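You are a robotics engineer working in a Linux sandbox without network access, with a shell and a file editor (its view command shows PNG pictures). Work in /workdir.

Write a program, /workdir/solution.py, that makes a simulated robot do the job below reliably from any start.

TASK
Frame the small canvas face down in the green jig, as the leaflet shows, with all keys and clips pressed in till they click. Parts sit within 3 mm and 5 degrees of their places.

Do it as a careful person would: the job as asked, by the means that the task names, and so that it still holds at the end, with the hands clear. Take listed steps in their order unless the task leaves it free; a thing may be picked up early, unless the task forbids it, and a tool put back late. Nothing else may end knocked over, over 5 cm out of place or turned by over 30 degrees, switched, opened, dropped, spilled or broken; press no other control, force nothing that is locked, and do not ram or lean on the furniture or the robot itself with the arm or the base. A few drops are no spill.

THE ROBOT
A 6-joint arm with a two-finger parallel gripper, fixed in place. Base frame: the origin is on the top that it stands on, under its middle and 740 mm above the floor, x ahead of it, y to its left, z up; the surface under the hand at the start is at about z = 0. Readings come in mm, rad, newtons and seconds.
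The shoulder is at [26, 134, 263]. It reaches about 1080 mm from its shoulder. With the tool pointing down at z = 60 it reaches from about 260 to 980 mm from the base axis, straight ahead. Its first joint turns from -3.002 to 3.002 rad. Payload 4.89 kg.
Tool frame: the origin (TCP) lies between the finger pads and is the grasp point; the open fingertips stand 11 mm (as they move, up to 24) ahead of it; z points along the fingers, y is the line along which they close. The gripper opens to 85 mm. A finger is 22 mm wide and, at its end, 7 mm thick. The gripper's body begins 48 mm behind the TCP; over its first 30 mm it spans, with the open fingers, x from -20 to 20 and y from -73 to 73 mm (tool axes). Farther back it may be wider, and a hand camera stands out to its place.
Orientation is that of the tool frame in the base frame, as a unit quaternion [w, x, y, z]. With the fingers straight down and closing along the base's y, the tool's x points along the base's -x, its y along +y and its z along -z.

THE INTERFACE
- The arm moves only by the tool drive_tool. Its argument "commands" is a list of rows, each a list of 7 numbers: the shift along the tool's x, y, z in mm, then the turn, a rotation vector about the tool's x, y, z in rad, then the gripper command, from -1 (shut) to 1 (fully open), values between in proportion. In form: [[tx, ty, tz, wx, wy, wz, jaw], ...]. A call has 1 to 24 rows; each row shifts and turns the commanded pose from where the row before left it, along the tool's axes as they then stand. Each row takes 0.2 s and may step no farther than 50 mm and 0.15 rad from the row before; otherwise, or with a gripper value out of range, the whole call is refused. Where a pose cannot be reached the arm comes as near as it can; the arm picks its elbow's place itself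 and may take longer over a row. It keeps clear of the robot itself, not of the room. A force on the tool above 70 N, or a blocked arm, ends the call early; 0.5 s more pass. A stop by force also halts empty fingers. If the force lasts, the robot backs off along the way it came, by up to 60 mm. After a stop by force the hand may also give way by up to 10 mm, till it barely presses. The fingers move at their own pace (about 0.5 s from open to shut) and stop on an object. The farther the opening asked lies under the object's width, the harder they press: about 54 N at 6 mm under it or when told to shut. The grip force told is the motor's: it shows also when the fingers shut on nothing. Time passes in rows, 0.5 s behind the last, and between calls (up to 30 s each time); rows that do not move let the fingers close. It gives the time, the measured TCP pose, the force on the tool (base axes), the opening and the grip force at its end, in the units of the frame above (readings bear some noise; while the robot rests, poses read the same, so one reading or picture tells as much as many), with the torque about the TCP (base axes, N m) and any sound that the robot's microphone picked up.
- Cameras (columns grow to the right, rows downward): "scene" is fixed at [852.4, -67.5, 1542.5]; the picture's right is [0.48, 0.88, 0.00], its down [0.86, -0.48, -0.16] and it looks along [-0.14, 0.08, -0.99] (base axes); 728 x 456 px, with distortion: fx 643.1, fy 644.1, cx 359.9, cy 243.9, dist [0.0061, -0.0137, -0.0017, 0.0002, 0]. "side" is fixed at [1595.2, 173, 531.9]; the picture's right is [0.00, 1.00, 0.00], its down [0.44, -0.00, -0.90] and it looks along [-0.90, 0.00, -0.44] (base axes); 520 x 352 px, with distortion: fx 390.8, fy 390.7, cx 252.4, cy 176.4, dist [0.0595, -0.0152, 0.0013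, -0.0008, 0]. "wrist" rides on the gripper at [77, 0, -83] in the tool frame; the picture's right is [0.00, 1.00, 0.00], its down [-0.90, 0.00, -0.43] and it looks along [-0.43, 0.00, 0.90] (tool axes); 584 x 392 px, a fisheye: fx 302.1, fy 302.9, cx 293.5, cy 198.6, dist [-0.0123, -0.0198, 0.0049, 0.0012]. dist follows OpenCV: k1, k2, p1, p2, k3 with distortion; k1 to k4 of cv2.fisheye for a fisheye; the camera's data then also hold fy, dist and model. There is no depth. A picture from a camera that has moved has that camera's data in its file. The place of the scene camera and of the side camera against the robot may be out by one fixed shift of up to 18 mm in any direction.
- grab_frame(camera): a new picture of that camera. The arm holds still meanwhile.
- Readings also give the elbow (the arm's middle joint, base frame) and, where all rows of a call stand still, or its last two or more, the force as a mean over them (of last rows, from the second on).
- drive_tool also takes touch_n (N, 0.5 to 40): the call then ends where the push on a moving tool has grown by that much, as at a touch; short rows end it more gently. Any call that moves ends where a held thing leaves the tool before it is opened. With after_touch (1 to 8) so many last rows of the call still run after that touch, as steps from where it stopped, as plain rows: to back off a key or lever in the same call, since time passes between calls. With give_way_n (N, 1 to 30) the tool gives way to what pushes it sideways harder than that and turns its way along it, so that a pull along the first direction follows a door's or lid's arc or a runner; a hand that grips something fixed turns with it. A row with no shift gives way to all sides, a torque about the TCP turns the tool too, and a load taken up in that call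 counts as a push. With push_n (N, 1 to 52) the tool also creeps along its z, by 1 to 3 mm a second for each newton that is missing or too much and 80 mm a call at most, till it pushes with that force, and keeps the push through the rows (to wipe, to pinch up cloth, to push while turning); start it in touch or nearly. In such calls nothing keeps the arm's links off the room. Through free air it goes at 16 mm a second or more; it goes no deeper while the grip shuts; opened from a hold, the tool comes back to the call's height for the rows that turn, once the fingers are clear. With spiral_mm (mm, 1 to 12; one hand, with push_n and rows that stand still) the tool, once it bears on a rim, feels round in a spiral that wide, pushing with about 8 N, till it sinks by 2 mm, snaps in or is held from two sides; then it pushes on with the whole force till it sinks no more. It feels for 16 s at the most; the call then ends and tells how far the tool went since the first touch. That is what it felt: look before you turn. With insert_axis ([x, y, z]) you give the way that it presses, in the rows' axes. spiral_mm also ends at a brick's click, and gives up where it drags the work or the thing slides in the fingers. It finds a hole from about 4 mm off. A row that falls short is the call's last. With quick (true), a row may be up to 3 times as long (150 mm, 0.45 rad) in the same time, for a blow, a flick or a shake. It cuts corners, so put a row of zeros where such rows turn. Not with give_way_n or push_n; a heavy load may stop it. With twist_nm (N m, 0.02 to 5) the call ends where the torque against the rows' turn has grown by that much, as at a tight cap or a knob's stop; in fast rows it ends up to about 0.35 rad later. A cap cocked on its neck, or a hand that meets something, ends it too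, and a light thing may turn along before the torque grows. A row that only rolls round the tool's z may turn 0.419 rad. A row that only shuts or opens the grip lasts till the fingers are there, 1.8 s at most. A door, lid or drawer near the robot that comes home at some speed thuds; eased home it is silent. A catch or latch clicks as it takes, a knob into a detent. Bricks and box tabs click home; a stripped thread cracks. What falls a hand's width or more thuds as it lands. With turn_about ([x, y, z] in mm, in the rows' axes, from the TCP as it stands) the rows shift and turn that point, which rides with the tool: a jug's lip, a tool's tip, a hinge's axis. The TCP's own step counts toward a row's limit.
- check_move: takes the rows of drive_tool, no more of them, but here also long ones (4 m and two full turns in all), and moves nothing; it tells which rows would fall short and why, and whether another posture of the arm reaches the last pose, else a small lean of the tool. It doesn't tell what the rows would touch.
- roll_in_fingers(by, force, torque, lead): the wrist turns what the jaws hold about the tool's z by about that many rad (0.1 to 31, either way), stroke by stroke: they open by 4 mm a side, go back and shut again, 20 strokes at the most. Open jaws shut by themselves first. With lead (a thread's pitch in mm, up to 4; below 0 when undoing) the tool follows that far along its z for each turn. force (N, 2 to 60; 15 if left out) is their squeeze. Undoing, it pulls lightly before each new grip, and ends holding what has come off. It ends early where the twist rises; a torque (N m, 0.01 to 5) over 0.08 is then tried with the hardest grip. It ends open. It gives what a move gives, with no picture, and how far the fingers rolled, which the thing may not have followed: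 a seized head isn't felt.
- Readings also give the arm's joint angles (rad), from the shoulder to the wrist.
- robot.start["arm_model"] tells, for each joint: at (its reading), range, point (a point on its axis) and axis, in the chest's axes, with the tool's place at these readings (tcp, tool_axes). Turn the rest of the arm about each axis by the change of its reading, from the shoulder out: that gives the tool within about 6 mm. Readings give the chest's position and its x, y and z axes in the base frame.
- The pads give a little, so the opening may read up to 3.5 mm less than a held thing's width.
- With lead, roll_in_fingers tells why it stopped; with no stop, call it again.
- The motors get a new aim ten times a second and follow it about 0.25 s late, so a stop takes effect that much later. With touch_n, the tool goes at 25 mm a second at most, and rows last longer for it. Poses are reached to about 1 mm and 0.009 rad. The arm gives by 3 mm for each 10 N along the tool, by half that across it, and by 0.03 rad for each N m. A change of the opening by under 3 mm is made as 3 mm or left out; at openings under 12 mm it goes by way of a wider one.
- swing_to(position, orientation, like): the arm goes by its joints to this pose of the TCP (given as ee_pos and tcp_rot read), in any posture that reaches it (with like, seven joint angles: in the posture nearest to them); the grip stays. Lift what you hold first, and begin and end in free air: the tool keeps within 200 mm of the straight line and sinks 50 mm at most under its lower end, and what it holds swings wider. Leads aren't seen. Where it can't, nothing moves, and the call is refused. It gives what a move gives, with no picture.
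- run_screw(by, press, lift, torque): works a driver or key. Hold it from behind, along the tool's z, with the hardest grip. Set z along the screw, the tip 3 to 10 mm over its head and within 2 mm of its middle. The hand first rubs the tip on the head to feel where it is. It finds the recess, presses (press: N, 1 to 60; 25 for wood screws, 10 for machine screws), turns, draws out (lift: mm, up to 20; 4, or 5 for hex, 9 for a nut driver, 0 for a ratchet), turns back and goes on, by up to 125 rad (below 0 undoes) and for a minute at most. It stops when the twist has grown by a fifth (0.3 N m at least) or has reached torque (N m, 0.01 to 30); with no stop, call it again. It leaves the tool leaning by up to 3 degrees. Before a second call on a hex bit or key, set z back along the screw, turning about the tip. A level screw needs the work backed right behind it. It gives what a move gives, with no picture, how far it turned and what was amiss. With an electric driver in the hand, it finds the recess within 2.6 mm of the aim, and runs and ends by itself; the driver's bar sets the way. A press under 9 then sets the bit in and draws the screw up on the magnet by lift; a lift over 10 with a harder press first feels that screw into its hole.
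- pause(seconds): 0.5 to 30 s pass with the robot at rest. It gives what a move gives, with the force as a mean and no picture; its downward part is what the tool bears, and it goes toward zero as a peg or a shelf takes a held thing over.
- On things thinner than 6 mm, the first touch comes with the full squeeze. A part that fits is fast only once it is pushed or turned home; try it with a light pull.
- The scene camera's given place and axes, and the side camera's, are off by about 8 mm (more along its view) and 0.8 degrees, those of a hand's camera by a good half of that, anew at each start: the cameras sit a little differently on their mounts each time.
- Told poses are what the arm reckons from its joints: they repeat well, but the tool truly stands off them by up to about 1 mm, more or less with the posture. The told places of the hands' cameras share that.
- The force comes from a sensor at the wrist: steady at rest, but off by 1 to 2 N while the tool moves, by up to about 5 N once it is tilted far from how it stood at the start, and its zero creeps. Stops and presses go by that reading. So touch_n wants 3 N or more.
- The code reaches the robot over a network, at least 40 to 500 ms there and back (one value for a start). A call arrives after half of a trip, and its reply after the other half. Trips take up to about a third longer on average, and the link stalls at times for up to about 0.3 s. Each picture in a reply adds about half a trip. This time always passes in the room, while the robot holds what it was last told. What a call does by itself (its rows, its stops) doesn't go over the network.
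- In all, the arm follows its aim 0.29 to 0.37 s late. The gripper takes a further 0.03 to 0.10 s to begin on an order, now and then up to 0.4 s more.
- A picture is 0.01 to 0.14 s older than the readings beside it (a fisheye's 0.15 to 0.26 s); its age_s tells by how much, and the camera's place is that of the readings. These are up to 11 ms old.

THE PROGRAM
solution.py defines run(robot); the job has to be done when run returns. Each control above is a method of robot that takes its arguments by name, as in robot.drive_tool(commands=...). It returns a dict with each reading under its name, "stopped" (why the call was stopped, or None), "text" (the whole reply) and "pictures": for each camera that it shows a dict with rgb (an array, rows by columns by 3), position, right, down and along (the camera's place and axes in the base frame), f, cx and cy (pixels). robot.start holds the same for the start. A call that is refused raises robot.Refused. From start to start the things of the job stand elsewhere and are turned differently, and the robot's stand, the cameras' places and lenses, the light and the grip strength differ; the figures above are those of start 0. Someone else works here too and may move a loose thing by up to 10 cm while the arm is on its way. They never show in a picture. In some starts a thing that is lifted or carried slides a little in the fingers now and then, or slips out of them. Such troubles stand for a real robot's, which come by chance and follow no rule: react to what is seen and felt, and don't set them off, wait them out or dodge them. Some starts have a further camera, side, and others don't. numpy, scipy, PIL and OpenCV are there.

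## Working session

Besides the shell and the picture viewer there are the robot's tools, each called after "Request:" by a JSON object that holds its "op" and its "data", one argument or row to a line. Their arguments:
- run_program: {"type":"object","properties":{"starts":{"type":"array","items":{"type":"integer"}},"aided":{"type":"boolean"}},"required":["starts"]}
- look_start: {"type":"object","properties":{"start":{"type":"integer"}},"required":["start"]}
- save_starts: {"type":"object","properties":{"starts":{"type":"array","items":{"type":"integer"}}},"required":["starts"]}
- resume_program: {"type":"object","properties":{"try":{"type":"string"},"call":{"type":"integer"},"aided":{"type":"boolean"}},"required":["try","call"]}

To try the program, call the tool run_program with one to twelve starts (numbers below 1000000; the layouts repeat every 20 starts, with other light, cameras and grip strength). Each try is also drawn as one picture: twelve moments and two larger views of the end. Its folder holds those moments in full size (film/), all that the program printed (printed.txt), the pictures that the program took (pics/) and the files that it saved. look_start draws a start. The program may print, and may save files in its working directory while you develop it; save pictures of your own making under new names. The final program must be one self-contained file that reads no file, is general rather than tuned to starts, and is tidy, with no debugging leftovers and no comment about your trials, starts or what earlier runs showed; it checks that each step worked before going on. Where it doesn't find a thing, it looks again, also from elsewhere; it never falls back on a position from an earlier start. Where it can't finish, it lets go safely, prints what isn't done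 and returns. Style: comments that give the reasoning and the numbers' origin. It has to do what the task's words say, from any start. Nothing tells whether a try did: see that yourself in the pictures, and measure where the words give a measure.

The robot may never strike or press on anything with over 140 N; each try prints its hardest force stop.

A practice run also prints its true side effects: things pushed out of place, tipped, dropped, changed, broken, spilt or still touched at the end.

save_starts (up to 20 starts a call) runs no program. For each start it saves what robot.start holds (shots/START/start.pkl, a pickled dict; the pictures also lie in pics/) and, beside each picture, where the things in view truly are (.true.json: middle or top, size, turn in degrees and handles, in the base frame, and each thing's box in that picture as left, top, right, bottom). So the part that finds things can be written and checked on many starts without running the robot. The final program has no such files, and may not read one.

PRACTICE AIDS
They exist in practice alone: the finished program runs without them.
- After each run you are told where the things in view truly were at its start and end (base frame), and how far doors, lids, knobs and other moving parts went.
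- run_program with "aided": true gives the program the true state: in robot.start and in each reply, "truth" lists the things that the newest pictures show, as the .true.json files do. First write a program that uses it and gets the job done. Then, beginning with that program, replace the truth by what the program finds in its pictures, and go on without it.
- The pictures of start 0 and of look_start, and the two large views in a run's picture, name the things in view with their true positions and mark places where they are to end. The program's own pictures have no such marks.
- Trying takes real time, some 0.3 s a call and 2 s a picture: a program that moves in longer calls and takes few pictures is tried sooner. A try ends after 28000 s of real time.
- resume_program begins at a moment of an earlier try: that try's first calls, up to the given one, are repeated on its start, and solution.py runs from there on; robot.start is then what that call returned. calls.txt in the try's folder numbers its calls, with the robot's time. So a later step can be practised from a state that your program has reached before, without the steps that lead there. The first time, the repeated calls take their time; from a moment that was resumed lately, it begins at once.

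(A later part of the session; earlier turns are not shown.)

```bash
cd /workdir; cat src/p5*.py src/p7*.py
```

```text
# ----------------------------------------------------------------------------------------
# Finding things in pictures
# ----------------------------------------------------------------------------------------

class Kind:
    """A sort of thing: its look (an Outline or a Solid), and boxes (low, high) that fill it."""

    def __init__(self, name, look, *boxes):
        self.name, self.look, self.boxes = name, look, boxes
        self.small = isinstance(look, Solid)
        self.middle = (np.min([low for low, _ in boxes], 0) + np.max([high for _, high in boxes], 0)) / 2


def moulding_kind(name, length):
    half = length / 2
    return Kind(name, MOULDINGS[length], ((-half + 5, -17, 0), (half - 5, 0, MOULDING_HEIGHT)),
                ((-half + 22, 0, 0), (half - 22, 17, MOULDING_HEIGHT)),
                ((-half + 36, 17, 0), (half - 36, 17 + LIP_WIDTH, LIP_HEIGHT)))


LONG, SHORT = moulding_kind("long moulding", FRAME_LENGTH), moulding_kind("short moulding", FRAME_WIDTH)
RACK = Kind("clip holder", HOLDER, ((-105, -25, 0), (105, 25, 16)))
PICTURE = Kind("canvas", CANVAS, ((-120, -90, 0), (120, 90, CANVAS_HEIGHT)))
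KEYS = Kind("key", KEY, ((-10, -7.2, -8), (10, 7.2, 8)))
CLIPS = Kind("clip", CLIP, ((-7, -7, 0), (27, 7, TAB_THICKNESS)), ((-7, -7, 0), (7, 7, KNOB_TOP)),
             ((-3, -3, -PIN_LENGTH), (3, 3, 0)))


class Thing:
    def __init__(self, kind, pose, match, view):
        self.kind, self.pose, self.match, self.view = kind, pose, match, view
        self.placed = False
        self.failures = 0

    @property
    def point(self):
        return apply(self.pose, self.kind.middle)

    def boxes(self, pose=None):
        return [Box(self.pose if pose is None else pose, low, high) for low, high in self.kind.boxes]

    def points(self, pose=None):
        return np.vstack([box.points(8 if self.kind.small else 24) for box in self.boxes(pose)])


def match_shape(chart, cell, face, angles, band):
    """For each cell of a chart: how well a face centred there fits at its best turn (mean
    inside less mean in a band round it), and that turn."""
    half = math.ceil((norm(face[:, :2], axis=1).max() + band) / cell) + 1
    padded = cv2.copyMakeBorder(chart, half, half, half, half, cv2.BORDER_CONSTANT, value=0)
    best, turns = np.full(chart.shape, -np.inf, np.float32), np.zeros(chart.shape)
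    for angle in angles:
        inside = np.zeros((2 * half + 1,) * 2, np.uint8)
        corners = apply(turn(z=angle), face)[:, :2] / cell + half
        cv2.fillPoly(inside, [(corners * 16).round().astype(np.int32)], 1, shift=4)
        gap = cv2.distanceTransform(1 - inside, cv2.DIST_L2, 3) * cell
        around = (gap > 0) & (gap <= band)
        score = cv2.matchTemplate(padded, np.float32(inside / inside.sum() - around / around.sum()), cv2.TM_CCORR)
        turns[score > best] = angle
        best = np.maximum(best, score)
    return best, turns


def peaks(score, window, least, count):
    top = (score >= cv2.dilate(score, np.ones((window, window), np.uint8))) & (score > least)
    return sorted(map(tuple, np.argwhere(top)), key=lambda cell: -score[cell])[:count]


def find_jig(views):
    """The green plate, 360 by 300. The ratio of green to red is used because a colour cast
    only shifts it as a whole. The blocks then give the exact pose."""
    grid = ground_grid(shift(*views[0].pose[:2, 3], PLATE_TOP), (1700, 1700), 8.0)
    total, count = np.zeros(grid.shape[:2], np.float32), 1e-3
    for view in views:
        smooth = np.log(cv2.GaussianBlur(view.rgb, (0, 0), 1.5) + 8)
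        green, shown = view.from_above(smooth[..., 1] - smooth[..., 0], grid)
        total, count = total + green * shown, count + shown
    green = total / count - np.median((total / count)[count > 0.5])
    chart = np.float32(((5 * green).clip(0, 1) - 0.4) * (count > 0.5))
    score, turns = match_shape(chart, 8.0, GREEN_FACE, np.radians(range(0, 180, 2)), 20)
    for cell in peaks(score, 21, 0.4, 3):
        pose, share, _ = fit_outline(JIG, level([*grid[cell][:2], 0], turns[cell]), views,
                                     (10, 10, 0, 0, 0, 0.05), (14, 10, 6, 4, 4), (3, 3, 3, 0.007, 0.007, 0.007))
        if share > 0.45:
            return pose
    return None


def find_leaflet(views, jig, guess=None):
    """The white board, standing beside one of the jig's long sides (or near a guess). Tried
    on a coarse grid of poses, then on finer ones, then fitted by its edges."""
    def ring(out):
        corners = rectangle(-BOARD_WIDTH / 2 - out, BOARD_WIDTH / 2 + out, -out, BOARD_LENGTH + out, 0)
        return np.vstack([np.linspace(a, b, 8, endpoint=False) for a, b in zip(corners, np.roll(corners, -1, 0))])

    charts = []
    for view in views:
        white = cv2.morphologyEx(view.rgb.min(2), cv2.MORPH_CLOSE, np.ones((7, 7)))  # wipes the print
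        charts.append((cv2.GaussianBlur(white, (0, 0), 1.5) / 40 - 3).clip(-0.5, 0.5) * view.usable)

    def best(poses, margin):
        points = apply(BOARD, np.vstack([ring(-margin), ring(-70), ring(margin)]))
        points = points @ poses[:, :3, :3].transpose(0, 2, 1) + poses[:, None, :3, 3]
        score = 0
        for view, chart in zip(views, charts):
            pixels = view.project(points).astype(np.float32)
            score = score + cv2.remap(chart, pixels, None, cv2.INTER_LINEAR) @ np.repeat([1, 0.5, -1], 32)
        return poses[score.argmax()]

    def around(pose, across, along, step, angle, count):
        spots = lattice(np.arange(-across, across + 1, step), np.arange(-along, along + 1, step), [0])
        return np.array([pose @ turn(z=k * angle) for k in range(-count, count + 1)])[:, None] + \
            np.array([shift(*pose[:3, :3] @ spot) - np.eye(4) for spot in spots])

    guesses = [jig @ turn(z=k * math.pi) @ shift(y=270) for k in (0, 1)] if guess is None else [guess]
    pose = best(np.concatenate([around(g, 240, 140, 20, rad(5), 6).reshape(-1, 4, 4) for g in guesses]), 22)
    pose = best(around(pose, 28, 28, 4, rad(1), 7).reshape(-1, 4, 4), 7)
    board, share, _ = fit_outline(LEAFLET, pose @ BOARD, views, (5, 5, 5, 0.004, 0.02, 0.02), (6, 4, 3, 3))
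    foot = board @ inv(BOARD)
    return level([*foot[:2, 3], 0], yaw_of(foot)), share


def shows_holes(view, outline, pose):
    """Whether a hole is dark where there should be one. It tells a long moulding from a short
    one when an end is hidden."""
    darkness = []
    for hole in outline.holes:
        pixels = view.project(apply(pose, hole.mean(0) + np.array([(0, 0, 0), (8, 0, 0), (-8, 0, 0)])))
        if view.shows(pixels).all():
            inside, *beside = map_coordinates(view.rgb[..., 0], pixels.T[::-1], order=1)
            darkness.append(inside / (min(beside) + 1))
    return not outline.holes or min(darkness, default=1) < 0.75


def find_large(view, bench, kinds, taken):
    """Mouldings, holder and canvas, by the shapes of their top faces. `taken` are the boxes of
    what is known to stand there for good; they count neither for nor against a shape."""
    centre = (apply(inv(bench), view.pose[:3, 3] + view.pose[2, 3] * view.pose[:3, 2]) * [1, 1, 0])
    grid = ground_grid(bench @ shift(*centre) @ shift(z=22), (840, 840), 3.0)
    rgb, shown = view.from_above(cv2.GaussianBlur(view.rgb, (0, 0), 0.8), grid)
    on_bench = np.all(np.abs(apply(inv(bench), grid)[..., :2] - BENCH_MIDDLE) < BENCH_HALF, -1)
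    known = np.zeros(view.usable.shape, np.uint8)
    for box in taken:
        cv2.fillConvexPoly(known, cv2.convexHull(view.project(box.points(40)).round().astype(np.int32)), 1)
    shown &= on_bench & (view.from_above(known, grid)[0] == 0)
    # Wood is 2 to 3 times as bright as the bench, with at least 1.35 times as much red as blue.
    red, _, blue = np.moveaxis(rgb + 1, -1, 0)
    charts = {WOOD: (red / BENCH_GREY - 1.3).clip(0, 1) * (6 * (red / blue - 1.15)).clip(0, 1),
              WHITE: (1.5 * (blue / BENCH_GREY - 1.2)).clip(0, 1)}
    found = []
    for kind in kinds:
        chart = np.float32((charts[kind.look.mix] - 0.4) * shown)
        if chart.max() < 0.2:
            continue
        angles = np.radians(range(0, 360 if kind in (LONG, SHORT) else 180, 3))
        score, turns = match_shape(chart, 3.0, kind.look.faces[0], angles, 12)
        for cell in peaks(score, 9, 0.35, 6):
            pose = level([*grid[cell][:2], 0], turns[cell] + yaw_of(bench))
            for guess in [pose, pose @ turn(z=math.pi)][:1 + (kind in (LONG, SHORT))]:
                fitted, share, _ = fit_outline(kind.look, guess, [view], (6, 5, 0, 0, 0, 0.04), (9, 5, 3, 2))
                tilted, more, _ = fit_outline(kind.look, fitted, [view], (4, 4, 10, 0.1, 0.1, 0.03), (9, 6, 4, 2, 2))
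                if more > share + 0.12:  # it lies on something
                    fitted, share = tilted, more - 0.05
                in_view = view.shows(view.project(apply(fitted, kind.look.points))).mean() > 0.6
                if share > 0.68 and in_view and shows_holes(view, kind.look, fitted):
                    found.append(Thing(kind, fitted, share, view))
    kept = []
    for thing in sorted(found, key=lambda t: -t.match):
        # Only a moulding that lies across another can share its ground.
        if not any(box.gap(np.r_[thing.point[:2], other.point[2]]) < 5
                   and (abs(thing.pose[:3, 0] @ other.pose[:3, 0]) > 0.97 or other.kind is PICTURE)
                   for other in kept for box in other.boxes()):
            kept.append(thing)
    return kept


def find_small(view, bench, kind, ground_at, ruled_out):
    """Keys or clips: spots of their colour, each then compared with drawings of the part."""
    reach = 0.9 * view.pose[2, 3] + 40
    grid = ground_grid(shift(*view.pose[:2, 3] + 0.5 * view.pose[2, 3] * view.pose[:2, 2], 12), (2 * reach,) * 2, 1.5)
    chart, shown = view.from_above(view.channel(kind.look.mix), grid)
    inner = cv2.erode(shown.astype(np.uint8), np.ones((15, 15))) > 0
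    inner &= np.all(np.abs(apply(inv(bench), grid)[..., :2] - BENCH_MIDDLE) < BENCH_HALF, -1)
    # An opening takes away what is long or wide, such as edges and mouldings' lips.
    smooth = cv2.GaussianBlur(chart, (0, 0), 2.0)
    bars = [cv2.line(np.zeros((31, 31), np.uint8), (round(15 - 15 * math.cos(a)), round(15 - 15 * math.sin(a))),
                     (round(15 + 15 * math.cos(a)), round(15 + 15 * math.sin(a))), 1) for a in np.radians(range(0, 180, 10))]
    spots = smooth - np.max([cv2.morphologyEx(smooth, cv2.MORPH_OPEN, bar) for bar in bars], 0)
    found = []
    for cell in peaks(np.float32(spots * inner), 13, 22, 14):
        ray, point = grid[cell] - view.pose[:3, 3], grid[cell]
        for _ in range(2):
            ground = ground_at(point)
            point = grid[cell] + ray * (ground + 11 - grid[cell][2]) / ray[2]
        if ruled_out(point) or any(norm(thing.point - point) < 16 for thing in found):
            continue
        match, pose = search_solid(kind.look, np.r_[point[:2], ground], view, kind.look.attitudes)[0]
        # Splashes of paint have the size of these parts, but are duller or of another hue.
        red, green, blue = Patch(view, kind.look, apply(pose, kind.middle), 22).colour(pose) + 1
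        if kind is KEYS:
            match -= max(0, 140 - green) / 150 + 2 * max(0, abs(red / blue - 1.07) - 0.09)
        else:
            match -= max(0, 110 - green) / 150 + max(0, 0.48 - (green - blue) / max(red - blue, 1))
        if match > 0.66:
            found.append(Thing(kind, pose, match, view))
    return found


def tab_heading(view, hole):
    """Which way the tab of a clip standing in a hole points, and how clearly. Polished brass
    can be as pale as the wood, so this goes by the tab's three edges, not its colour."""
    image = cv2.GaussianBlur(view.rgb, (0, 0), 0.7)
    edges = [((x, 7 * side, 0), (0, 0.7, 0)) for x in range(9, 27) for side in (-1, 1)]
    edges += [((27, y, 0), (0.7, 0, 0)) for y in range(-6, 7)]
    points, across = (np.array(column, float) for column in zip(*edges))
    yaws, scores = np.radians(np.arange(0, 360, 0.5)), []
    for yaw in yaws:
        pose = level(hole + (TAB_THICKNESS + 0.6) * UP, yaw)
        pixels = view.project(apply(pose, np.stack([points - across, points + across]))).astype(np.float32)
        one, other = cv2.remap(image, pixels, None, cv2.INTER_LINEAR)
        scores.append(np.sqrt(norm(one - other, axis=1)).mean())
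    scores = np.convolve(np.tile(scores, 3), np.hanning(9), "same")[len(yaws):-len(yaws)]
    return yaws[scores.argmax()], scores.max() / np.median(scores)


# ----------------------------------------------------------------------------------------
# Ways to take hold of the parts
# ----------------------------------------------------------------------------------------

# A pair of faces for the jaws, in the part's axes: the line along which they close, groups
# of points that the pads should cover, the part's width there, the opening to come in with,
# planes (normal, offset) that the fingers must stay beyond, and how good a hold it is.
Faces = namedtuple("Faces", "axis contacts width opening planes worth")
Grasp = namedtuple("Grasp", "tool opening width worth")  # the tool's pose is in the part's axes
LEANS = np.radians([0, -15, 15, -30, 30, -45, 45, -58, 58])


def spread(middle, half, count=5):
    return middle + np.linspace(-half, half, count)


def bar_faces(axis, middle, width, openings, floors, top, worth):
    """Both sides of a bar round a point; the fingertips stay above a floor."""
    contacts = middle + lattice(spread(0, 9), spread((top + floors[0]) / 2, (top - floors[0]) / 2 - 1)) @ [np.cross(axis, Z), Z]
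    return [Faces(axis, [contacts], width, opening, [(Z, floor)], worth - 0.02 * (openings[0] - opening))
            for opening in openings for floor in floors]


# Mouldings are taken above the lip and near the middle, so that they hang level. Where they
# lie close together only the 7 mm thin ends of the fingers go between them.
MOULDING_FACES = [faces for x in (0, -25, 25, -55, 55) for faces in
                  bar_faces(Y, x * X, MOULDING_WIDTH, (46, 40), (10, 17.5), MOULDING_HEIGHT, 1 - abs(x) / 130)]
# The canvas lies face down, so the fingertips stay 6 mm above its cloth.
CROSSBAR_FACES = [faces for y in (0, -28, 28) for faces in
                  bar_faces(X, y * Y, CROSSBAR_WIDTH, (36,), (6,), CANVAS_HEIGHT, 1 - abs(y) / 100)]
STRETCHER_FACES = [faces for axis, x, y in [(X, -106, 0), (X, 106, 0)] + [(Y, *p) for p in lattice([-34, 34], [-76, 76])]
                   for faces in bar_faces(axis, x * X + y * Y, STRETCHER_WIDTH, (42,), (5.5,), CANVAS_HEIGHT, 0.8)]
KEY_FACES = [Faces(X, [lattice([0], spread(0, 6), spread(0, 7, 8))], 20, 32, [], 1.6),
             Faces(Y, [lattice([x], [0], spread(0, 7, 8)) for x in (-9, 9)], 14.4, 27, [], 1.3),
             Faces(Z, [lattice(spread(0, 8), spread(0, 4), [0])], KEY_HEIGHT, 28, [], 1.0)]
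ABOVE_TAB = (Z, TAB_THICKNESS + 1.2)
KNOB_FACES = [Faces(X, [lattice([0], spread(0, 3), spread(7.2, 4.2))], KNOB_WIDTH, 26, [ABOVE_TAB], 1.3),
              Faces(Y, [lattice(spread(0, 3), [0], spread(7.2, 4.2))], KNOB_WIDTH, 26, [], 1.2)]
TAB_FACES = [Faces(Z, [lattice(spread(19, 7), spread(0, 5), [0.8])], TAB_THICKNESS, 16, [(X, 9.0)], 1.0)]

# Any hold will do to set a part aside. To put it in, the fingers must also clear the frame.
ANY_FACES = {LONG: MOULDING_FACES, SHORT: MOULDING_FACES, PICTURE: CROSSBAR_FACES + STRETCHER_FACES,
             KEYS: KEY_FACES, CLIPS: KNOB_FACES + TAB_FACES}
FITTING_FACES = {LONG: (MOULDING_FACES, []), SHORT: (MOULDING_FACES, []), PICTURE: (CROSSBAR_FACES, []),
                 KEYS: (KEY_FACES[:2], [(Z, 0.5)]), CLIPS: (KNOB_FACES, [ABOVE_TAB])}


def ground_plane(kind, up, clearance):
    """The plane just above what a small part rests on, when `up` (its axes) is upward."""
    return up, (kind.look.corners @ up).min() + clearance


def pinches(faces, up, planes):
    """For each lean about the closing line: the fingers set so that the pads cover the most,
    and set a little to either side of that, in case something is in the way."""
    if abs(up @ faces.axis) > 0.62:
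        return
    down = faces.axis * (up @ faces.axis) - up
    contacts = np.array(faces.contacts)
    middle = contacts.mean((0, 1))
    tips = lattice(np.arange(-14, 14.1, 1.0), np.arange(-8, 14, 0.25))
    fingers = finger_points(faces.opening) - finger_reach(faces.opening) * Z
    for lean in LEANS:
        z = apply(turn(*lean * faces.axis), down / norm(down))
        axes = np.array([np.cross(faces.axis, z), faces.axis, z])
        points = middle + tips @ axes[::2]
        free = np.ones(len(tips), bool)
        for normal, offset in faces.planes + planes:
            free &= points @ normal + (fingers @ axes @ normal).min() >= offset
        across, ahead = np.moveaxis((contacts - middle) @ axes[::2].T - tips[free, None, None], -1, 0)
        cover = (np.minimum(11 - np.abs(across), -ahead) / 2).clip(0, 1).mean(-1).min(-1)
        hold = cover - 0.005 * np.abs(tips[free, 0]) + 0.003 * tips[free, 1]
        if hold.max(initial=0) < 0.2:
            continue
        aside = tips[free, 0] - tips[free, 0][hold.argmax()]
        for band in [aside == 0] + [aside > 4, aside < -4] * (faces.width <= 20):
            k = np.where(band, hold, 0).argmax()
            for side in (1, -1) if band[k] and hold[k] >= 0.2 else ():
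                tool = shift(*points[free][k] - finger_reach(faces.width) * z)
                tool[:3, :3] = axes.T * [side, side, 1]
                yield Grasp(tool, faces.opening, faces.width, faces.worth * hold[k] - 0.2 * abs(lean))


def grasps_of(part, faces, planes):
    up = part.pose[2, :3]
    # A small part that leans on something is also tried with the fingertips above that.
    clearances = [0.9] + [6.0] * (np.abs(up).max() < 0.98)
    grounds = [[ground_plane(part.kind, up, c)] for c in clearances] if part.kind.small else [[]]
    return [grasp for pair in faces for ground in grounds for grasp in pinches(pair, up, planes + ground)]
```

```bash
cd /workdir; cat src/p6*.py
```

```text
# ----------------------------------------------------------------------------------------
# The workplace: what stands where, looking about and getting about
# ----------------------------------------------------------------------------------------

SIGHT = np.array([-math.sin(rad(18)), 0, math.cos(rad(18))])  # middle of the view past the fingers
BASE_PLATE = Box(np.eye(4), (-152, -152, 80), (152, 152, 102))  # it overhangs the bench


def leaflet_boxes(pose, doubt):
    """Board, foot and the struts behind the board, grown by the doubt in their place."""
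    half = BOARD_WIDTH / 2
    return [Box(pose @ BOARD, (-half, 0, -3), (half, BOARD_LENGTH, 0), doubt),
            Box(pose, (-half - doubt, -doubt, 0), (half + doubt, FOOT_DEPTH + doubt, 3)),
            Box(pose, (-half + 60, 100, 0), (half - 60, 165, 170))]


def smallest_gap(boxes, centres, radii):
    """For each pose's balls, the smallest gap to the boxes; beyond 50 mm is of no interest."""
    gap = np.full(len(centres), 50.0)
    low, high = (centres - radii[:, None]).min(0), (centres + radii[:, None]).max(0)
    for box in boxes:
        near = np.all((low < box.pose[:3, 3] + box.extent + 12) & (high > box.pose[:3, 3] - box.extent - 12), 1)
        if near.any():
            gap = np.minimum(gap, (box.gap(centres[:, near]) - radii[near]).min(1))
    return gap


class Workplace:
    def __init__(self, robot):
        self.robot, self.arm = robot, Arm(robot)
        self.mount, self.gain = np.eye(4), 1.0
        self.jig = self.leaflet = None
        self.doubt = 15.0  # in the leaflet's place, till the camera is calibrated
        self.things = []
        self.held = self.grasp = None  # the part in the hand, and the tool's pose in its axes

    # ---- room to move

    def fixtures(self):
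        """The jig, the robot's base plate and the chest behind the bench (160 high)."""
        blocks = [Box(self.jig, *np.sort([low * corner, high * corner], 0)) for corner in lattice([-1, 1], [-1, 1], [1])
                  for low, high in ((np.array([105, 125, 0]), np.array([174, 144, BLOCK_TOP])),
                                    (np.array([155, 75, 0]), np.array([174, 144, BLOCK_TOP])))]
        return blocks + [Box(self.jig, (-180, -150, 0), (180, 150, PLATE_TOP)), BASE_PLATE,
                         Box(self.jig, (-410, 472, 0), (410, 1100, 165))]

    def boxes(self, skip=None, leaflet=True):
        boxes = self.fixtures() + (leaflet_boxes(self.leaflet, self.doubt) if leaflet else [])
        return boxes + [box for thing in self.things if thing not in (skip, self.held) for box in thing.boxes()]

    def swing_range(self, boxes):
        """How far the first joint can turn either way before the shoulder, which sticks out
        at the height of the leaflet's top, would meet something."""
        now = posture(self.arm.aim[None])[0][0, 0]
        swings = now + 0.01 * np.arange(-300, 301)
        shoulder = SHOULDER + SHOULDER_OFFSET * np.c_[-np.sin(swings), np.cos(swings), 0 * swings]
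        gap = np.min([box.gap(shoulder) for box in boxes if box.pose[2, 3] + box.extent[2] > 160], 0)
        blocked = swings[gap < min(SHOULDER_RADIUS + LINK_MARGIN, gap[300] - 0.5)]
        return blocked[blocked < now].max(initial=-3), blocked[blocked > now].min(initial=3)

    def room(self, poses, opening, boxes, spare=0.0, load=np.zeros((0, 3))):
        """The smallest gap between the robot and anything else at each pose; -99 out of range.
        The hand, and the points of a load (tool frame), are taken `spare` mm larger."""
        poses = np.asarray(poses)
        joints, centres, radii = posture(poses)
        least, most = self.swing_range(boxes)
        valid = in_range(joints) & (joints[:, 0] > least) & (joints[:, 0] < most)
        gap = np.full(len(poses), -99.0)
        if valid.any():
            hand = np.vstack([hand_balls(opening), at_height(load, 0)])
            points = hand[:, :3] @ poses[valid, :3, :3].transpose(0, 2, 1) + poses[valid, None, :3, 3]
            centres, radii = np.concatenate([centres[valid], points], 1), np.r_[radii + LINK_MARGIN, hand[:, 3] + spare]
            height = (centres[..., 2] - radii).min(1)
            gap[valid] = np.minimum(smallest_gap(boxes, centres, radii), np.where(height < 0, height, np.inf))
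        return gap

    def ground_at(self, point):
        """Height of what a small part would lie on there."""
        boxes = self.fixtures()[:-2] + [box for thing in self.things if not thing.kind.small and thing is not self.held
                                        for box in thing.boxes()]
        heights = np.arange(0.0, 60.0, 0.5)
        column = np.c_[np.tile(point[:2], (len(heights), 1)), heights]
        return heights[np.min([box.gap(column) for box in boxes], 0) <= 0.01].max(initial=0.0)

    def routes(self, start, goal, hanging):
        """Lists of stops between two poses, the low and direct ones first: a part that slips
        should not fall far. `hanging` are the points of hand and load, in the tool frame."""
        def lifted(pose, height):
            return raised(pose, max(0.0, height - apply(pose, hanging)[:, 2].min()))

        def bearing(point):
            return math.atan2(*(point - SHOULDER)[1::-1])

        low = 32.0 if self.held else 56.0  # over mouldings on the bench; over clips on the frame
        middle = tool_poses(posture(np.array([start, goal]))[0].mean(0)[None])[0]
        detours = [apply(self.jig, spot) for spot in ((0, 0, 0), (260, 40, 0), (0, -130, 0), (-230, -110, 0), (380, 200, 0))]
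        for heights, vias in (((low, 45, 56, 90), [None]), ((45, 70), detours), ((170, 310), [None] + detours)):
            for height in sorted({max(h, low) for h in heights}):
                for first in sorted({low, height}, reverse=True):
                    up, top = lifted(start, first), lifted(goal, height)
                    for via in vias:
                        if via is None:
                            yield [up, top]
                            continue
                        for like in (middle, start, goal):
                            attitude = turn(z=bearing(via) - bearing(like[:3, 3])) @ like
                            yield [up, lifted(moved(attitude, via + UP * min(up[2, 3], top[2, 3])), height), top]

    def travel(self, goal):
        """Goes to a pose in free air by a way on which nothing is touched."""
        arm = self.arm
        arm.rezero()
        opening, boxes = max(arm.width, 0.0), self.boxes()
        load = self.held.points(inv(self.grasp)) if self.held else np.zeros((0, 3))
        hanging = np.vstack([finger_points(opening), load])
        step, angle = (30.0, 0.1) if self.held else (45.0, 0.13)
        # Where the ends themselves are tight, the way from and to them may be as tight.
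        at_start, at_goal = np.minimum(self.room([arm.aim, goal], opening, boxes, 0, load), 0) - 0.5
        for stops in self.routes(arm.aim, goal, hanging):
            if not np.isfinite(posture(np.array(stops))[0]).all():
                continue
            # The arm lags 0.3 s and cuts corners, so it halts for a row at each.
            across = [pose for a, b in zip(stops, stops[1:]) for pose in (*glide(a, b, hanging, step, angle), b)]
            rise, sink = [*line(arm.aim, stops[0], 20.0), stops[0]], line(stops[-1], goal, 15.0)
            leeway = min(0.0, self.room(stops[:1], opening, boxes)[0] - 0.5)
            if (self.room(across, opening, boxes, 5, load).min() < leeway
                    or self.room(rise, opening, boxes, 0, load).min() < at_start
                    or self.room(sink, opening, boxes, 0, load).min() < at_goal):
                continue
            path = rise * int(distance(arm.aim, stops[0]) > 0.5) + across
            path += [stops[-1], *sink] * int(distance(stops[-1], goal) > 0.5)
            if arm.can_follow(path):
                arm.follow(path)
                return
        raise Failed("no clear way")

    # ---- looking

    def snap(self):
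        """A picture from the hand. It is up to 0.26 s old, so the arm rests first."""
        self.arm.rest(1)
        view = View(self.robot.grab_frame(camera="wrist")["pictures"]["wrist"], self.mount, self.gain)
        view.hide_hand(self.arm.pose, self.arm.width)
        return view

    def look(self, point, span, yaw=None, slant=0.0):
        """Looks at a point from `span` mm, as nearly from above (or at that slant) as the
        room allows. A yaw says which way is up in the picture."""
        poses, costs = [], []
        for heading, lean in lattice(np.radians(range(0, 360, 15)), np.radians([-55, -42, -30, -18, -5, 8, 22])):
            pose = hand_pose((0, 0, 0), heading, lean)
            poses.append(moved(pose, point - pose[:3, :3] @ (HAND_CAMERA + span * SIGHT)))
            wanted = norm(turn_between(self.arm.aim, pose)) * 0.1 if yaw is None else 1 - math.cos(heading - yaw)
            costs.append(abs(abs(lean + rad(18)) - slant) + wanted)
        costs = np.where(self.room(poses, self.arm.opening, self.boxes(), 6) > 0, costs, np.inf)
        for k in np.argsort(costs)[:4]:
            if np.isfinite(costs[k]):
                try:
                    self.travel(poses[k])
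                    return self.snap()
                except Failed:
                    if self.arm.stopped:
                        raise
        raise Failed("no place to look from")

    def loose(self, kind):
        return [thing for thing in self.things if thing.kind is kind and not thing.placed and thing is not self.held]

    def update(self, view, kinds):
        """Brings the list of loose things up to date with what a picture shows well."""
        def well_seen(thing):
            points = np.vstack([thing.points(), thing.point + lattice([-20, 20], [-20, 20], [0])])
            return (view.shows(view.project(points)).mean() > 0.95
                    and norm((thing.point - view.pose[:3, 3])[:2]) < 0.6 * view.pose[2, 3])

        def ruled_out(point):
            ray = np.linspace(point, view.pose[:3, 3], 60)
            return (min(box.gap(ray).min() for box in leaflet_boxes(self.leaflet, 4) + [BASE_PLATE]) < 4
                    or any(norm(t.point - point) < 20 for t in self.things if t.placed and t.kind.small))

        def merge(found, sorts):
            for old in [thing for kind in sorts for thing in self.loose(kind)]:
                same = [new for new in found if new.kind is old.kind and norm(new.point - old.point) < 16]
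                if same:
                    found.remove(same[0])
                    if well_seen(same[0]) or not old.view or same[0].match > old.match:
                        old.pose, old.match, old.view = same[0].pose, same[0].match, view
                elif well_seen(old):
                    self.things.remove(old)
            self.things += found

        large = [kind for kind in kinds if not kind.small]
        if large:
            taken = self.fixtures()[:8] + leaflet_boxes(self.leaflet, 0)[:2]
            taken += [box for thing in self.things if thing.placed for box in thing.boxes()]
            merge(find_large(view, self.jig, large, taken), large)
        for kind in kinds:
            if kind.small:
                merge(find_small(view, self.jig, kind, self.ground_at, ruled_out), [kind])

    def survey(self, spots, kinds, yaw=None):
        self.arm.grip(85)
        for x, y in spots:
            try:
                self.update(self.look(apply(self.jig, (x, y, 0)), 340, yaw), kinds)
            except Failed as trouble:
                print("could not look at a part of the bench:", trouble)
                self.back_off()

    def back_off(self):
        """After a stop: straight up a little, so that the next way starts in free air."""
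        if self.arm.stopped:
            self.arm.nudge(25 * UP, 10)

    # ---- first bearings

    def look_round(self, swing):
        """Three pictures all round from 420 mm up, well above the leaflet. Only the hand rolls:
        a swing of the arm could push the leaflet over with the shoulder."""
        arm = self.arm

        def lookout(angle, roll):
            return shift(*SHOULDER[:2]) @ turn(z=angle) @ hand_pose((520, SIDE_OFFSET, 420), roll)

        now = posture(arm.pose[None])[0][0]
        arm.move(raised(arm.aim, max(0.0, 340 - arm.aim[2, 3])))
        arm.move(lookout(now[0], -now[5]))
        rolls = np.array([-2.1, 0, 2.1]) * (1 if now[5] > 0 else -1)
        count = 1 + math.ceil(max(abs(swing - now[0]) / 0.08, abs(rolls[0] + now[5]) / 0.1))
        arm.follow([lookout(*x) for x in np.linspace((now[0], -now[5]), (swing, rolls[0]), count)])
        views = []
        for roll in rolls:
            arm.move(lookout(swing, roll))
            views.append(self.snap())
        return views

    def get_bearings(self):
        """Finds the jig and the leaflet, and scales brightness by the bench's grey."""
        self.arm.grip(85)
        swing = posture(self.arm.pose[None])[0][0, 0]
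        for _ in range(4):
            views = self.look_round(swing)
            self.jig = find_jig(views)
            if self.jig is not None:
                # From a little left of the jig the leaflet's face is seen, not its back.
                beside = math.atan2(*(self.jig[:3, 3] - SHOULDER)[1::-1]) + 0.15
                if swing <= beside + 0.1:
                    break
                swing = beside
            else:
                swing += math.copysign(0.4, 0.5 - swing)  # on toward the middle of the bench
        if self.jig is None:
            raise Failed("the jig was not found")
        around = ground_grid(self.jig, (700, 430), 6.0)
        greys = [grey[shown] for grey, shown in (view.from_above(view.channel((0, 1, 0)), around) for view in views)]
        self.gain = BENCH_GREY / np.percentile(np.concatenate(greys), 20)
        for view in views:
            view.rgb *= self.gain
        self.leaflet, _ = find_leaflet(views, self.jig)
        if apply(inv(self.jig), self.leaflet[:3, 3])[1] < 0:
            self.jig = self.jig @ turn(z=math.pi)
        return views

    def calibrate(self, views):
        """The hand camera sits about 5 mm and half a degree off its told place. The jig's
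        blocks, seen from all round, near and far, show by how much. Looks that are barred by
        the doubt in the leaflet's place are made up for once that is known better."""
        plan = [((0, 0), 300, 0, 0), ((140, 110), 150, 0.8, 0.4), ((0, 0), 270, 1.6, 0.3), ((140, -110), 150, -0.6, 0.0),
                ((0, 0), 270, -1.6, 0.3), ((140, -110), 150, -2.6, 0.4), ((0, 0), 300, -3.1, 0)]
        high, views = views, list(views)
        for _ in range(2):
            barred = []
            for (x, y), span, yaw, slant in plan:
                try:
                    views.append(self.look(apply(self.jig, (x, y, BLOCK_TOP)), span, yaw_of(self.jig) + yaw, slant))
                except Failed:
                    self.back_off()
                    barred.append(((x, y), span, yaw, slant))
            self.jig, share, change = fit_outline(JIG, self.jig, views, (8, 8, 0.7, 0, 0, 0.03),
                                                  (10, 8, 5, 3, 2, 1.5, 1.5), (5, 5, 5, 0.01, 0.01, 0.01))
            self.mount = self.mount @ change
            self.jig[2, 3] = 0.0
            for view in views:
                view.pose = view.told @ self.mount
            self.leaflet, _ = find_leaflet(high, self.jig, self.leaflet)
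            self.doubt, plan = 4.0, barred
        if share < 0.6:
            raise Failed("the camera could not be calibrated on the jig")
        return views
```

```bash
cd /workdir; cat src/p8*.py
```

```text
# ----------------------------------------------------------------------------------------
# Handling: taking, carrying and setting down parts, and making room for that
# ----------------------------------------------------------------------------------------

Plan = namedtuple("Plan", "part grasp goal worth")
COUNT = {LONG: 2, SHORT: 2, RACK: 1, PICTURE: 1, KEYS: 4, CLIPS: 4}
# Places to look from, in the jig's axes; from 340 mm up each shows about 450 mm square.
RIGHT_SIDE = [(60, 190), (330, 330), (470, 130), (330, -60)]
LEFT_SIDE = [(-280, 20), (-460, -10), (-250, 260)]


class Handler(Workplace):
    def __init__(self, robot):
        super().__init__(robot)
        self.leaflet_home = None

    # ---- planning

    def grasp_room(self, part, grasps, boxes):
        tools = part.pose @ np.array([grasp.tool for grasp in grasps])
        openings, gap = np.array([grasp.opening for grasp in grasps]), np.zeros(len(grasps))
        for opening in set(openings):
            these = tools[openings == opening]
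            gap[openings == opening] = np.minimum(self.room(these, opening, boxes),
                                                  self.room(raised(these, 45), opening, boxes, 4))
        return gap

    def plan(self, part, grasps, goals, boxes):
        """The best hold with room for the arm both where the part lies and at one of the goals,
        which are listed in order of liking. None if there is none."""
        if not grasps or not len(goals):
            return None
        gaps, best = self.grasp_room(part, grasps, boxes), None
        worths = np.array([grasp.worth for grasp in grasps]) + 0.06 * np.minimum(gaps, 5)
        for k in [k for k in np.argsort(-worths) if gaps[k] > 0.3]:
            if best and best.worth > worths[k]:
                break
            tools = np.asarray(goals) @ grasps[k].tool
            room = np.minimum(self.room(tools, grasps[k].opening, boxes), self.room(raised(tools, 40), grasps[k].opening, boxes, 4))
            if room.max() > 0.3:
                roll = np.abs(posture(tools)[0][:, 5] - posture((part.pose @ grasps[k].tool)[None])[0][0, 5])
                liking = 0.02 * (np.minimum(room, 8) - 8 - roll) - 0.15 * np.linspace(0, 1, len(tools))
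                j = np.where(room > 0.3, liking, -np.inf).argmax()
                if not best or worths[k] + liking[j] > best.worth:
                    best = Plan(part, grasps[k], goals[j], worths[k] + liking[j])
        return best

    def free_spots(self, part, attitude, avoid):
        """Poses on the bare bench, nearest first, where the part can be taken from any side."""
        points = apply(self.jig, at_height(lattice(np.arange(-540, 541, 30), np.arange(-170, 421, 30)), 0))
        boxes = self.boxes(skip=part) + avoid
        reach = norm((points - SHOULDER)[:, :2], axis=1)
        clear = np.min([box.gap(points + 8 * UP) for box in boxes], 0)
        points = points[(reach > 370) & (reach < 840) & (clear > 42)]
        for yaw in (0, 1.6, 3.1) if len(points) else ():
            hands = [hand_pose(point + 30 * UP, math.atan2(*(point - SHOULDER)[1::-1]) + yaw - 1.6) for point in points]
            points = points[self.room(hands, 32, self.boxes(skip=part)) > 0]
        poses = []
        for point in sorted(points, key=lambda p: norm(p - part.point))[:8 if part.kind.small else 99]:
            for yaw in np.radians([0, 30, -30, 60, -60, 90, -90, 135, -135, 180]):
                if part.kind.small:
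                    poses.append(part.kind.look.resting(turn(z=yaw) @ attitude, point))
                    continue
                pose = level(point, yaw_of(attitude) + yaw)
                spots = part.points(pose)
                if (np.all(np.abs(apply(inv(self.jig), spots)[:, :2] - BENCH_MIDDLE) < BENCH_HALF - 20)
                        and min(box.gap(spots).min() for box in boxes) > 20):
                    poses.append(pose)
        return poses[:80]

    def plan_aside(self, part, boxes, avoid=()):
        """A plan to lay a part on a free spot. A key is stood upright on the way, and a clip
        that leans is laid on its side, where the hold allows it."""
        up, best = part.pose[2, :3], None
        ways = {KEYS: [(Z, 0), (-Z, 0), (Y, 0.6), (-Y, 0.6)], CLIPS: [(Y, 0), (-Y, 0)]}.get(part.kind, [(Z, 0)])
        for new_up, drawback in ways:
            if new_up @ up > -0.5:
                righting = Rotation.align_vectors([UP], [part.pose[:3, :3] @ new_up])[0].as_rotvec()
                planes = [ground_plane(part.kind, new_up, 0.9)] if part.kind.small else []
                plan = self.plan(part, grasps_of(part, ANY_FACES[part.kind], planes),
                                 self.free_spots(part, moved(turn(*righting) @ part.pose, 0), list(avoid)), boxes)
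                if plan and (not best or plan.worth - drawback > best.worth):
                    best = plan._replace(worth=plan.worth - drawback)
        return best

    # ---- finding a part again

    def inspect(self, part):
        """A fresh look from close by, for someone may have moved the part or its neighbours."""
        if not part.kind.small:
            self.arm.grip(85)
        view = self.look(part.point, 175 if part.kind.small else 320)
        self.update(view, [KEYS, CLIPS] if part.kind.small else list(COUNT))
        if part.view is not view:
            self.forget(part)
            self.search_near(part.point)
            raise Failed(f"a {part.kind.name} was not where it had been")

    def forget(self, part):
        if part in self.things:
            self.things.remove(part)

    def search_near(self, point):
        self.arm.grip(85)
        self.update(self.look(point * [1, 1, 0], 340), list(COUNT))

    def search(self, kind):
        """Looks over the bench till a part of this kind turns up; then again from other sides."""
        sides = LEFT_SIDE + RIGHT_SIDE if kind in (LONG, SHORT) else RIGHT_SIDE + LEFT_SIDE
        everywhere = [tuple(spot) for spot in lattice([0, 220, -220, 440, -440], [0, 190, -140, 360])]
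        for spots, span, slant in ((sides + [(0, 0)], 340, 0.0), (everywhere, 260, 0.4)):
            for spot in spots:
                if any(part.match > 0.8 and not part.failures for part in self.loose(kind)):
                    return
                self.survey([spot], span, slant)
        if not self.loose(kind):
            raise Failed(f"no {kind.name} is to be found")

    # ---- taking and setting down

    def take(self, part, grasp):
        arm = self.arm
        arm.grip(grasp.opening)
        fingertips = apply(part.pose @ grasp.tool, finger_points(grasp.opening))[:, 2].min()
        hover = part.points()[:, 2].max() + 12 - fingertips
        self.travel(raised(part.pose @ grasp.tool, hover))
        view = self.snap()
        if part.kind.small:
            pose, match = fit_solid(part.kind.look, part.pose, [view], (1.5, 1.5, 0, 0, 0, 0.1), 3)
            pose = fit_solid(part.kind.look, pose, [part.view, view], (1.5, 1.5, 0, 0, 0, 0.1))[0]
        else:
            pose, match, _ = fit_outline(part.kind.look, part.pose, [view], (1.5, 1.5, 0, 0, 0, 0.01), (3, 2, 1.5))
        if match < 0.4 or distance(pose, part.pose) > 5:
            part.failures += 0.3
            raise Failed(f"a {part.kind.name} was not where it had been")
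        part.pose = pose
        tool = pose @ grasp.tool
        arm.settle(raised(tool, hover), 0.5)
        self.lower(hover - 2.5, "the fingers met something beside a " + part.kind.name, part)
        arm.settle(tool, 0.4, 2.0)
        arm.grip(0)
        # The pads give, so the opening may read up to 3.5 mm short.
        if not max(grasp.width - 3.5, 0.4) < arm.width < grasp.width + 1.5:
            part.failures += 1
            arm.grip(grasp.opening)
            arm.nudge(hover * UP, 10)
            raise Failed(f"the jaws did not close on a {part.kind.name} as they should")
        # Closing has centred the part and squared it to the pads; the rest is as measured.
        off = inv(tool) @ arm.pose
        self.grasp = grasp.tool @ shift(off[0, 3], 0, off[2, 3]) @ turn(y=turn_between(np.eye(4), off)[1])
        self.held, self.release = part, grasp.opening

    def lower(self, depth, trouble, part):
        """Goes down in free air; at a touch the hand goes back up."""
        start = self.arm.aim
        if self.arm.nudge(-depth * UP, 3.0, touch_n=4) and start[2, 3] - self.arm.pose[2, 3] < depth - 1:
            part.failures += 1
            self.arm.move(start, 10)
            raise Failed(trouble)
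        self.arm.aim = raised(start, -depth) if not self.arm.stopped else self.arm.aim

    def check_hold(self, view):
        """A part may have slid or turned in the plane of the pads since it was taken."""
        part, tool = self.held, self.arm.pose
        pose, closing = tool @ inv(self.grasp), np.abs(self.grasp[:3, 1])
        leeway = np.r_[np.interp(closing, [0, 1], [2.5, 0.2]), np.interp(closing, [0, 1], [0.003, 0.06])]
        if part.kind.small:
            pose, match = fit_solid(part.kind.look, pose, [view], leeway, axes=pose)
        else:
            pose, match, _ = fit_outline(part.kind.look, pose, [view], leeway, (6, 4, 2, 1.5))
        if match > 0.6:
            self.grasp = inv(pose) @ tool

    def bring(self, pose):
        """Carries the held part to a pose in free air, and puts it there exactly."""
        self.travel(pose @ self.grasp)
        view = self.snap()
        self.check_hold(view)
        self.arm.settle(pose @ self.grasp)
        return view

    def let_go(self, rise=30.0):
        part, arm = self.held, self.arm
        part.pose = arm.pose @ inv(self.grasp)
        arm.grip(self.release)
        self.held = None
        arm.nudge(rise * UP, 10)

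    def set_down(self, goal):
        self.bring(raised(goal, 14))
        self.arm.nudge(-15 * UP, 2.5, touch_n=4)
        self.let_go()

    def set_aside(self, part, avoid=()):
        self.inspect(part)
        plan = self.plan_aside(part, self.boxes(skip=part), avoid)
        if not plan:
            part.failures += 1
            raise Failed(f"a {part.kind.name} is in the way and out of reach")
        self.take(part, plan.grasp)
        self.set_down(plan.goal)

    def in_the_way(self, boxes, skip=None):
        return [thing for thing in self.things if not thing.placed and thing is not skip
                and min(box.gap(thing.points()).min() for box in boxes) < 0]

    def recover(self):
        """After a failed step: the hand free, empty and in the air, and the part looked for."""
        arm, part = self.arm, self.held
        if part:
            part.pose = arm.pose @ inv(self.grasp)
            arm.rest(1)
            arm.aim = arm.pose
            if arm.width < 0.8 or "left the tool" in self.trouble:
                self.held = None
                self.forget(part)
                arm.nudge(20 * UP, 10)
                self.search_near(part.point)
                return
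            part.failures += 0.5
            arm.nudge(15 * UP, 5)
            self.put_anywhere()
        self.back_off()

    def put_anywhere(self):
        part = self.held
        up = part.pose[2, :3] if part.kind is KEYS else self.rest_up
        righting = Rotation.align_vectors([UP], [part.pose[:3, :3] @ self.rest_up])[0].as_rotvec()
        goals = self.free_spots(part, moved(turn(*righting) @ part.pose, 0), []) + [self.taken_from]
        room = self.room(np.array(goals) @ self.grasp, self.release, self.boxes(), -1)
        for goal in [goal for goal, gap in zip(goals, room) if gap > 0][:3] + [self.taken_from]:
            try:
                return self.set_down(goal)
            except Failed:
                if self.arm.stopped:
                    raise
        raise Failed(f"there is no way to set the {part.kind.name} down")

    # ---- the leaflet

    def locate_leaflet(self):
        """Looks at the leaflet from in front."""
        self.arm.grip(85)
        for x, span in ((60, 330), (150, 300), (0, 380)):
            try:
                view = self.look(apply(self.leaflet @ BOARD, (x, 130, 0)), span, slant=0.7, toward=self.leaflet[:3, 1])
            except Failed:
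                self.back_off()
                continue
            pose, share = find_leaflet([view], self.jig, self.leaflet)
            if share > 0.7:
                self.leaflet = pose
                return

    def leaflet_ways(self):
        """Other places for the leaflet behind the jig, with the ways there, nearest first."""
        now = inv(self.jig) @ self.leaflet
        places = [level((x, y, 0), yaw) for x, y, yaw in
                  lattice(np.arange(-80, 201, 15), np.arange(170, 276, 15), np.radians([-6, 0, 6]))]
        places += [shift(x, y) @ now for x, y in lattice(np.arange(-90, 151, 15), np.arange(-60, 61, 15))]
        ways = []
        for place in places:
            cost = distance(now, place) + 150 * norm(turn_between(now, place))
            ways.append((cost, [place]))
            for corner in ((now[0, 3], place[1, 3], 0), (place[0, 3], now[1, 3], 0)):
                if min(norm(corner - now[:3, 3]), norm(corner - place[:3, 3])) > 20:
                    ways.append((cost + 30, [moved(place, corner), place]))
        return [(cost, [self.jig @ stop for stop in stops]) for cost, stops in sorted(ways, key=lambda way: way[0])]

    def leaflet_path(self, stops, step):
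        return [pose for a, b in zip([self.leaflet] + stops, stops) for pose in line(a, b, step, step / 500)]

    def swept(self, stops, margin):
        return [Box(pose, (-BOARD_WIDTH / 2, 0, 0), (BOARD_WIDTH / 2, FOOT_DEPTH, 30), margin)
                for pose in self.leaflet_path(stops, 25)]

    def leaflet_grasp(self, stops):
        """A hold on the board's top edge that the arm can keep all the way, or None."""
        path = [self.leaflet] + self.leaflet_path(stops, 40)
        others = self.boxes(leaflet=False)
        tools = np.array([BOARD @ shift(x, BOARD_LENGTH - 24 + finger_reach(3), -1.5) @ turn(x=math.pi / 2) @ turn(z=flip)
                          for x in (80, 30, 130, -20, 180) for flip in (0, math.pi)])
        room = np.min([self.room(pose @ tools @ shift(z=-back), 40, others + leaflet_boxes(pose, 0))
                       for pose in path for back in (0, 50)], 0)
        return tools[(np.minimum(room, 10) - 0.3 * np.arange(len(tools))).argmax()] if room.max() > 1 else None

    def shift_leaflet(self, helps):
        """Slides the leaflet to the nearest place that `helps`, judged by the boxes of all
        things with the leaflet there. Parts on its way are set aside first."""
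        self.locate_leaflet()
        fixed = self.fixtures() + [box for thing in self.things if thing.kind is RACK for box in thing.boxes()]
        others, verdicts, best = self.boxes(leaflet=False), {}, None
        for cost, stops in self.leaflet_ways():
            if best and cost > best[0]:
                break
            swept = self.swept(stops, 7)
            moving = self.in_the_way(swept)
            cost += sum(70 * (1 + 5 * thing.failures) * (1 if thing.kind.small else 3) for thing in moving)
            outline = np.vstack([box.points(30) for box in swept])
            if best and cost > best[0] or min(box.gap(outline).min() for box in fixed) < 4:
                continue
            place = stops[-1].tobytes()
            if place not in verdicts:
                kept = self.boxes(leaflet=False, skip=moving) if moving else others
                verdicts[place] = helps(kept, stops[-1])
            if verdicts[place] and self.leaflet_grasp(stops) is not None:
                best = cost, stops
        if not best:
            raise Failed("there is no better place for the leaflet")
        self.slide_leaflet(best[1])

    def slide_leaflet(self, stops):
        """The leaflet stays on the bench all the way, so it cannot be dropped."""
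        arm = self.arm
        for thing in self.in_the_way(self.swept(stops, 7)):
            if thing.failures < 2:
                self.set_aside(thing, self.swept(stops, 0))
        tool = self.leaflet_grasp(stops)
        if tool is None:
            raise Failed("the leaflet is out of reach")
        arm.grip(40)
        self.travel(self.leaflet @ tool @ shift(z=-50))
        try:
            if arm.move(self.leaflet @ tool, 4, touch_n=4):
                raise Failed("the fingers met the leaflet")
            arm.grip(0)
            if not 1 < arm.width < 6:
                raise Failed("the jaws did not close on the leaflet")
            tool = inv(self.leaflet) @ arm.aim
            try:
                if arm.follow(np.array(self.leaflet_path(stops, 5)) @ tool, touch_n=12):
                    raise Failed("the leaflet met something")
            finally:
                foot = arm.pose @ inv(tool)
                self.leaflet = level(foot[:3, 3] * [1, 1, 0], yaw_of(foot))
        finally:
            arm.grip(40)
            arm.move(arm.aim @ shift(z=-50), 10)
        self.locate_leaflet()
```

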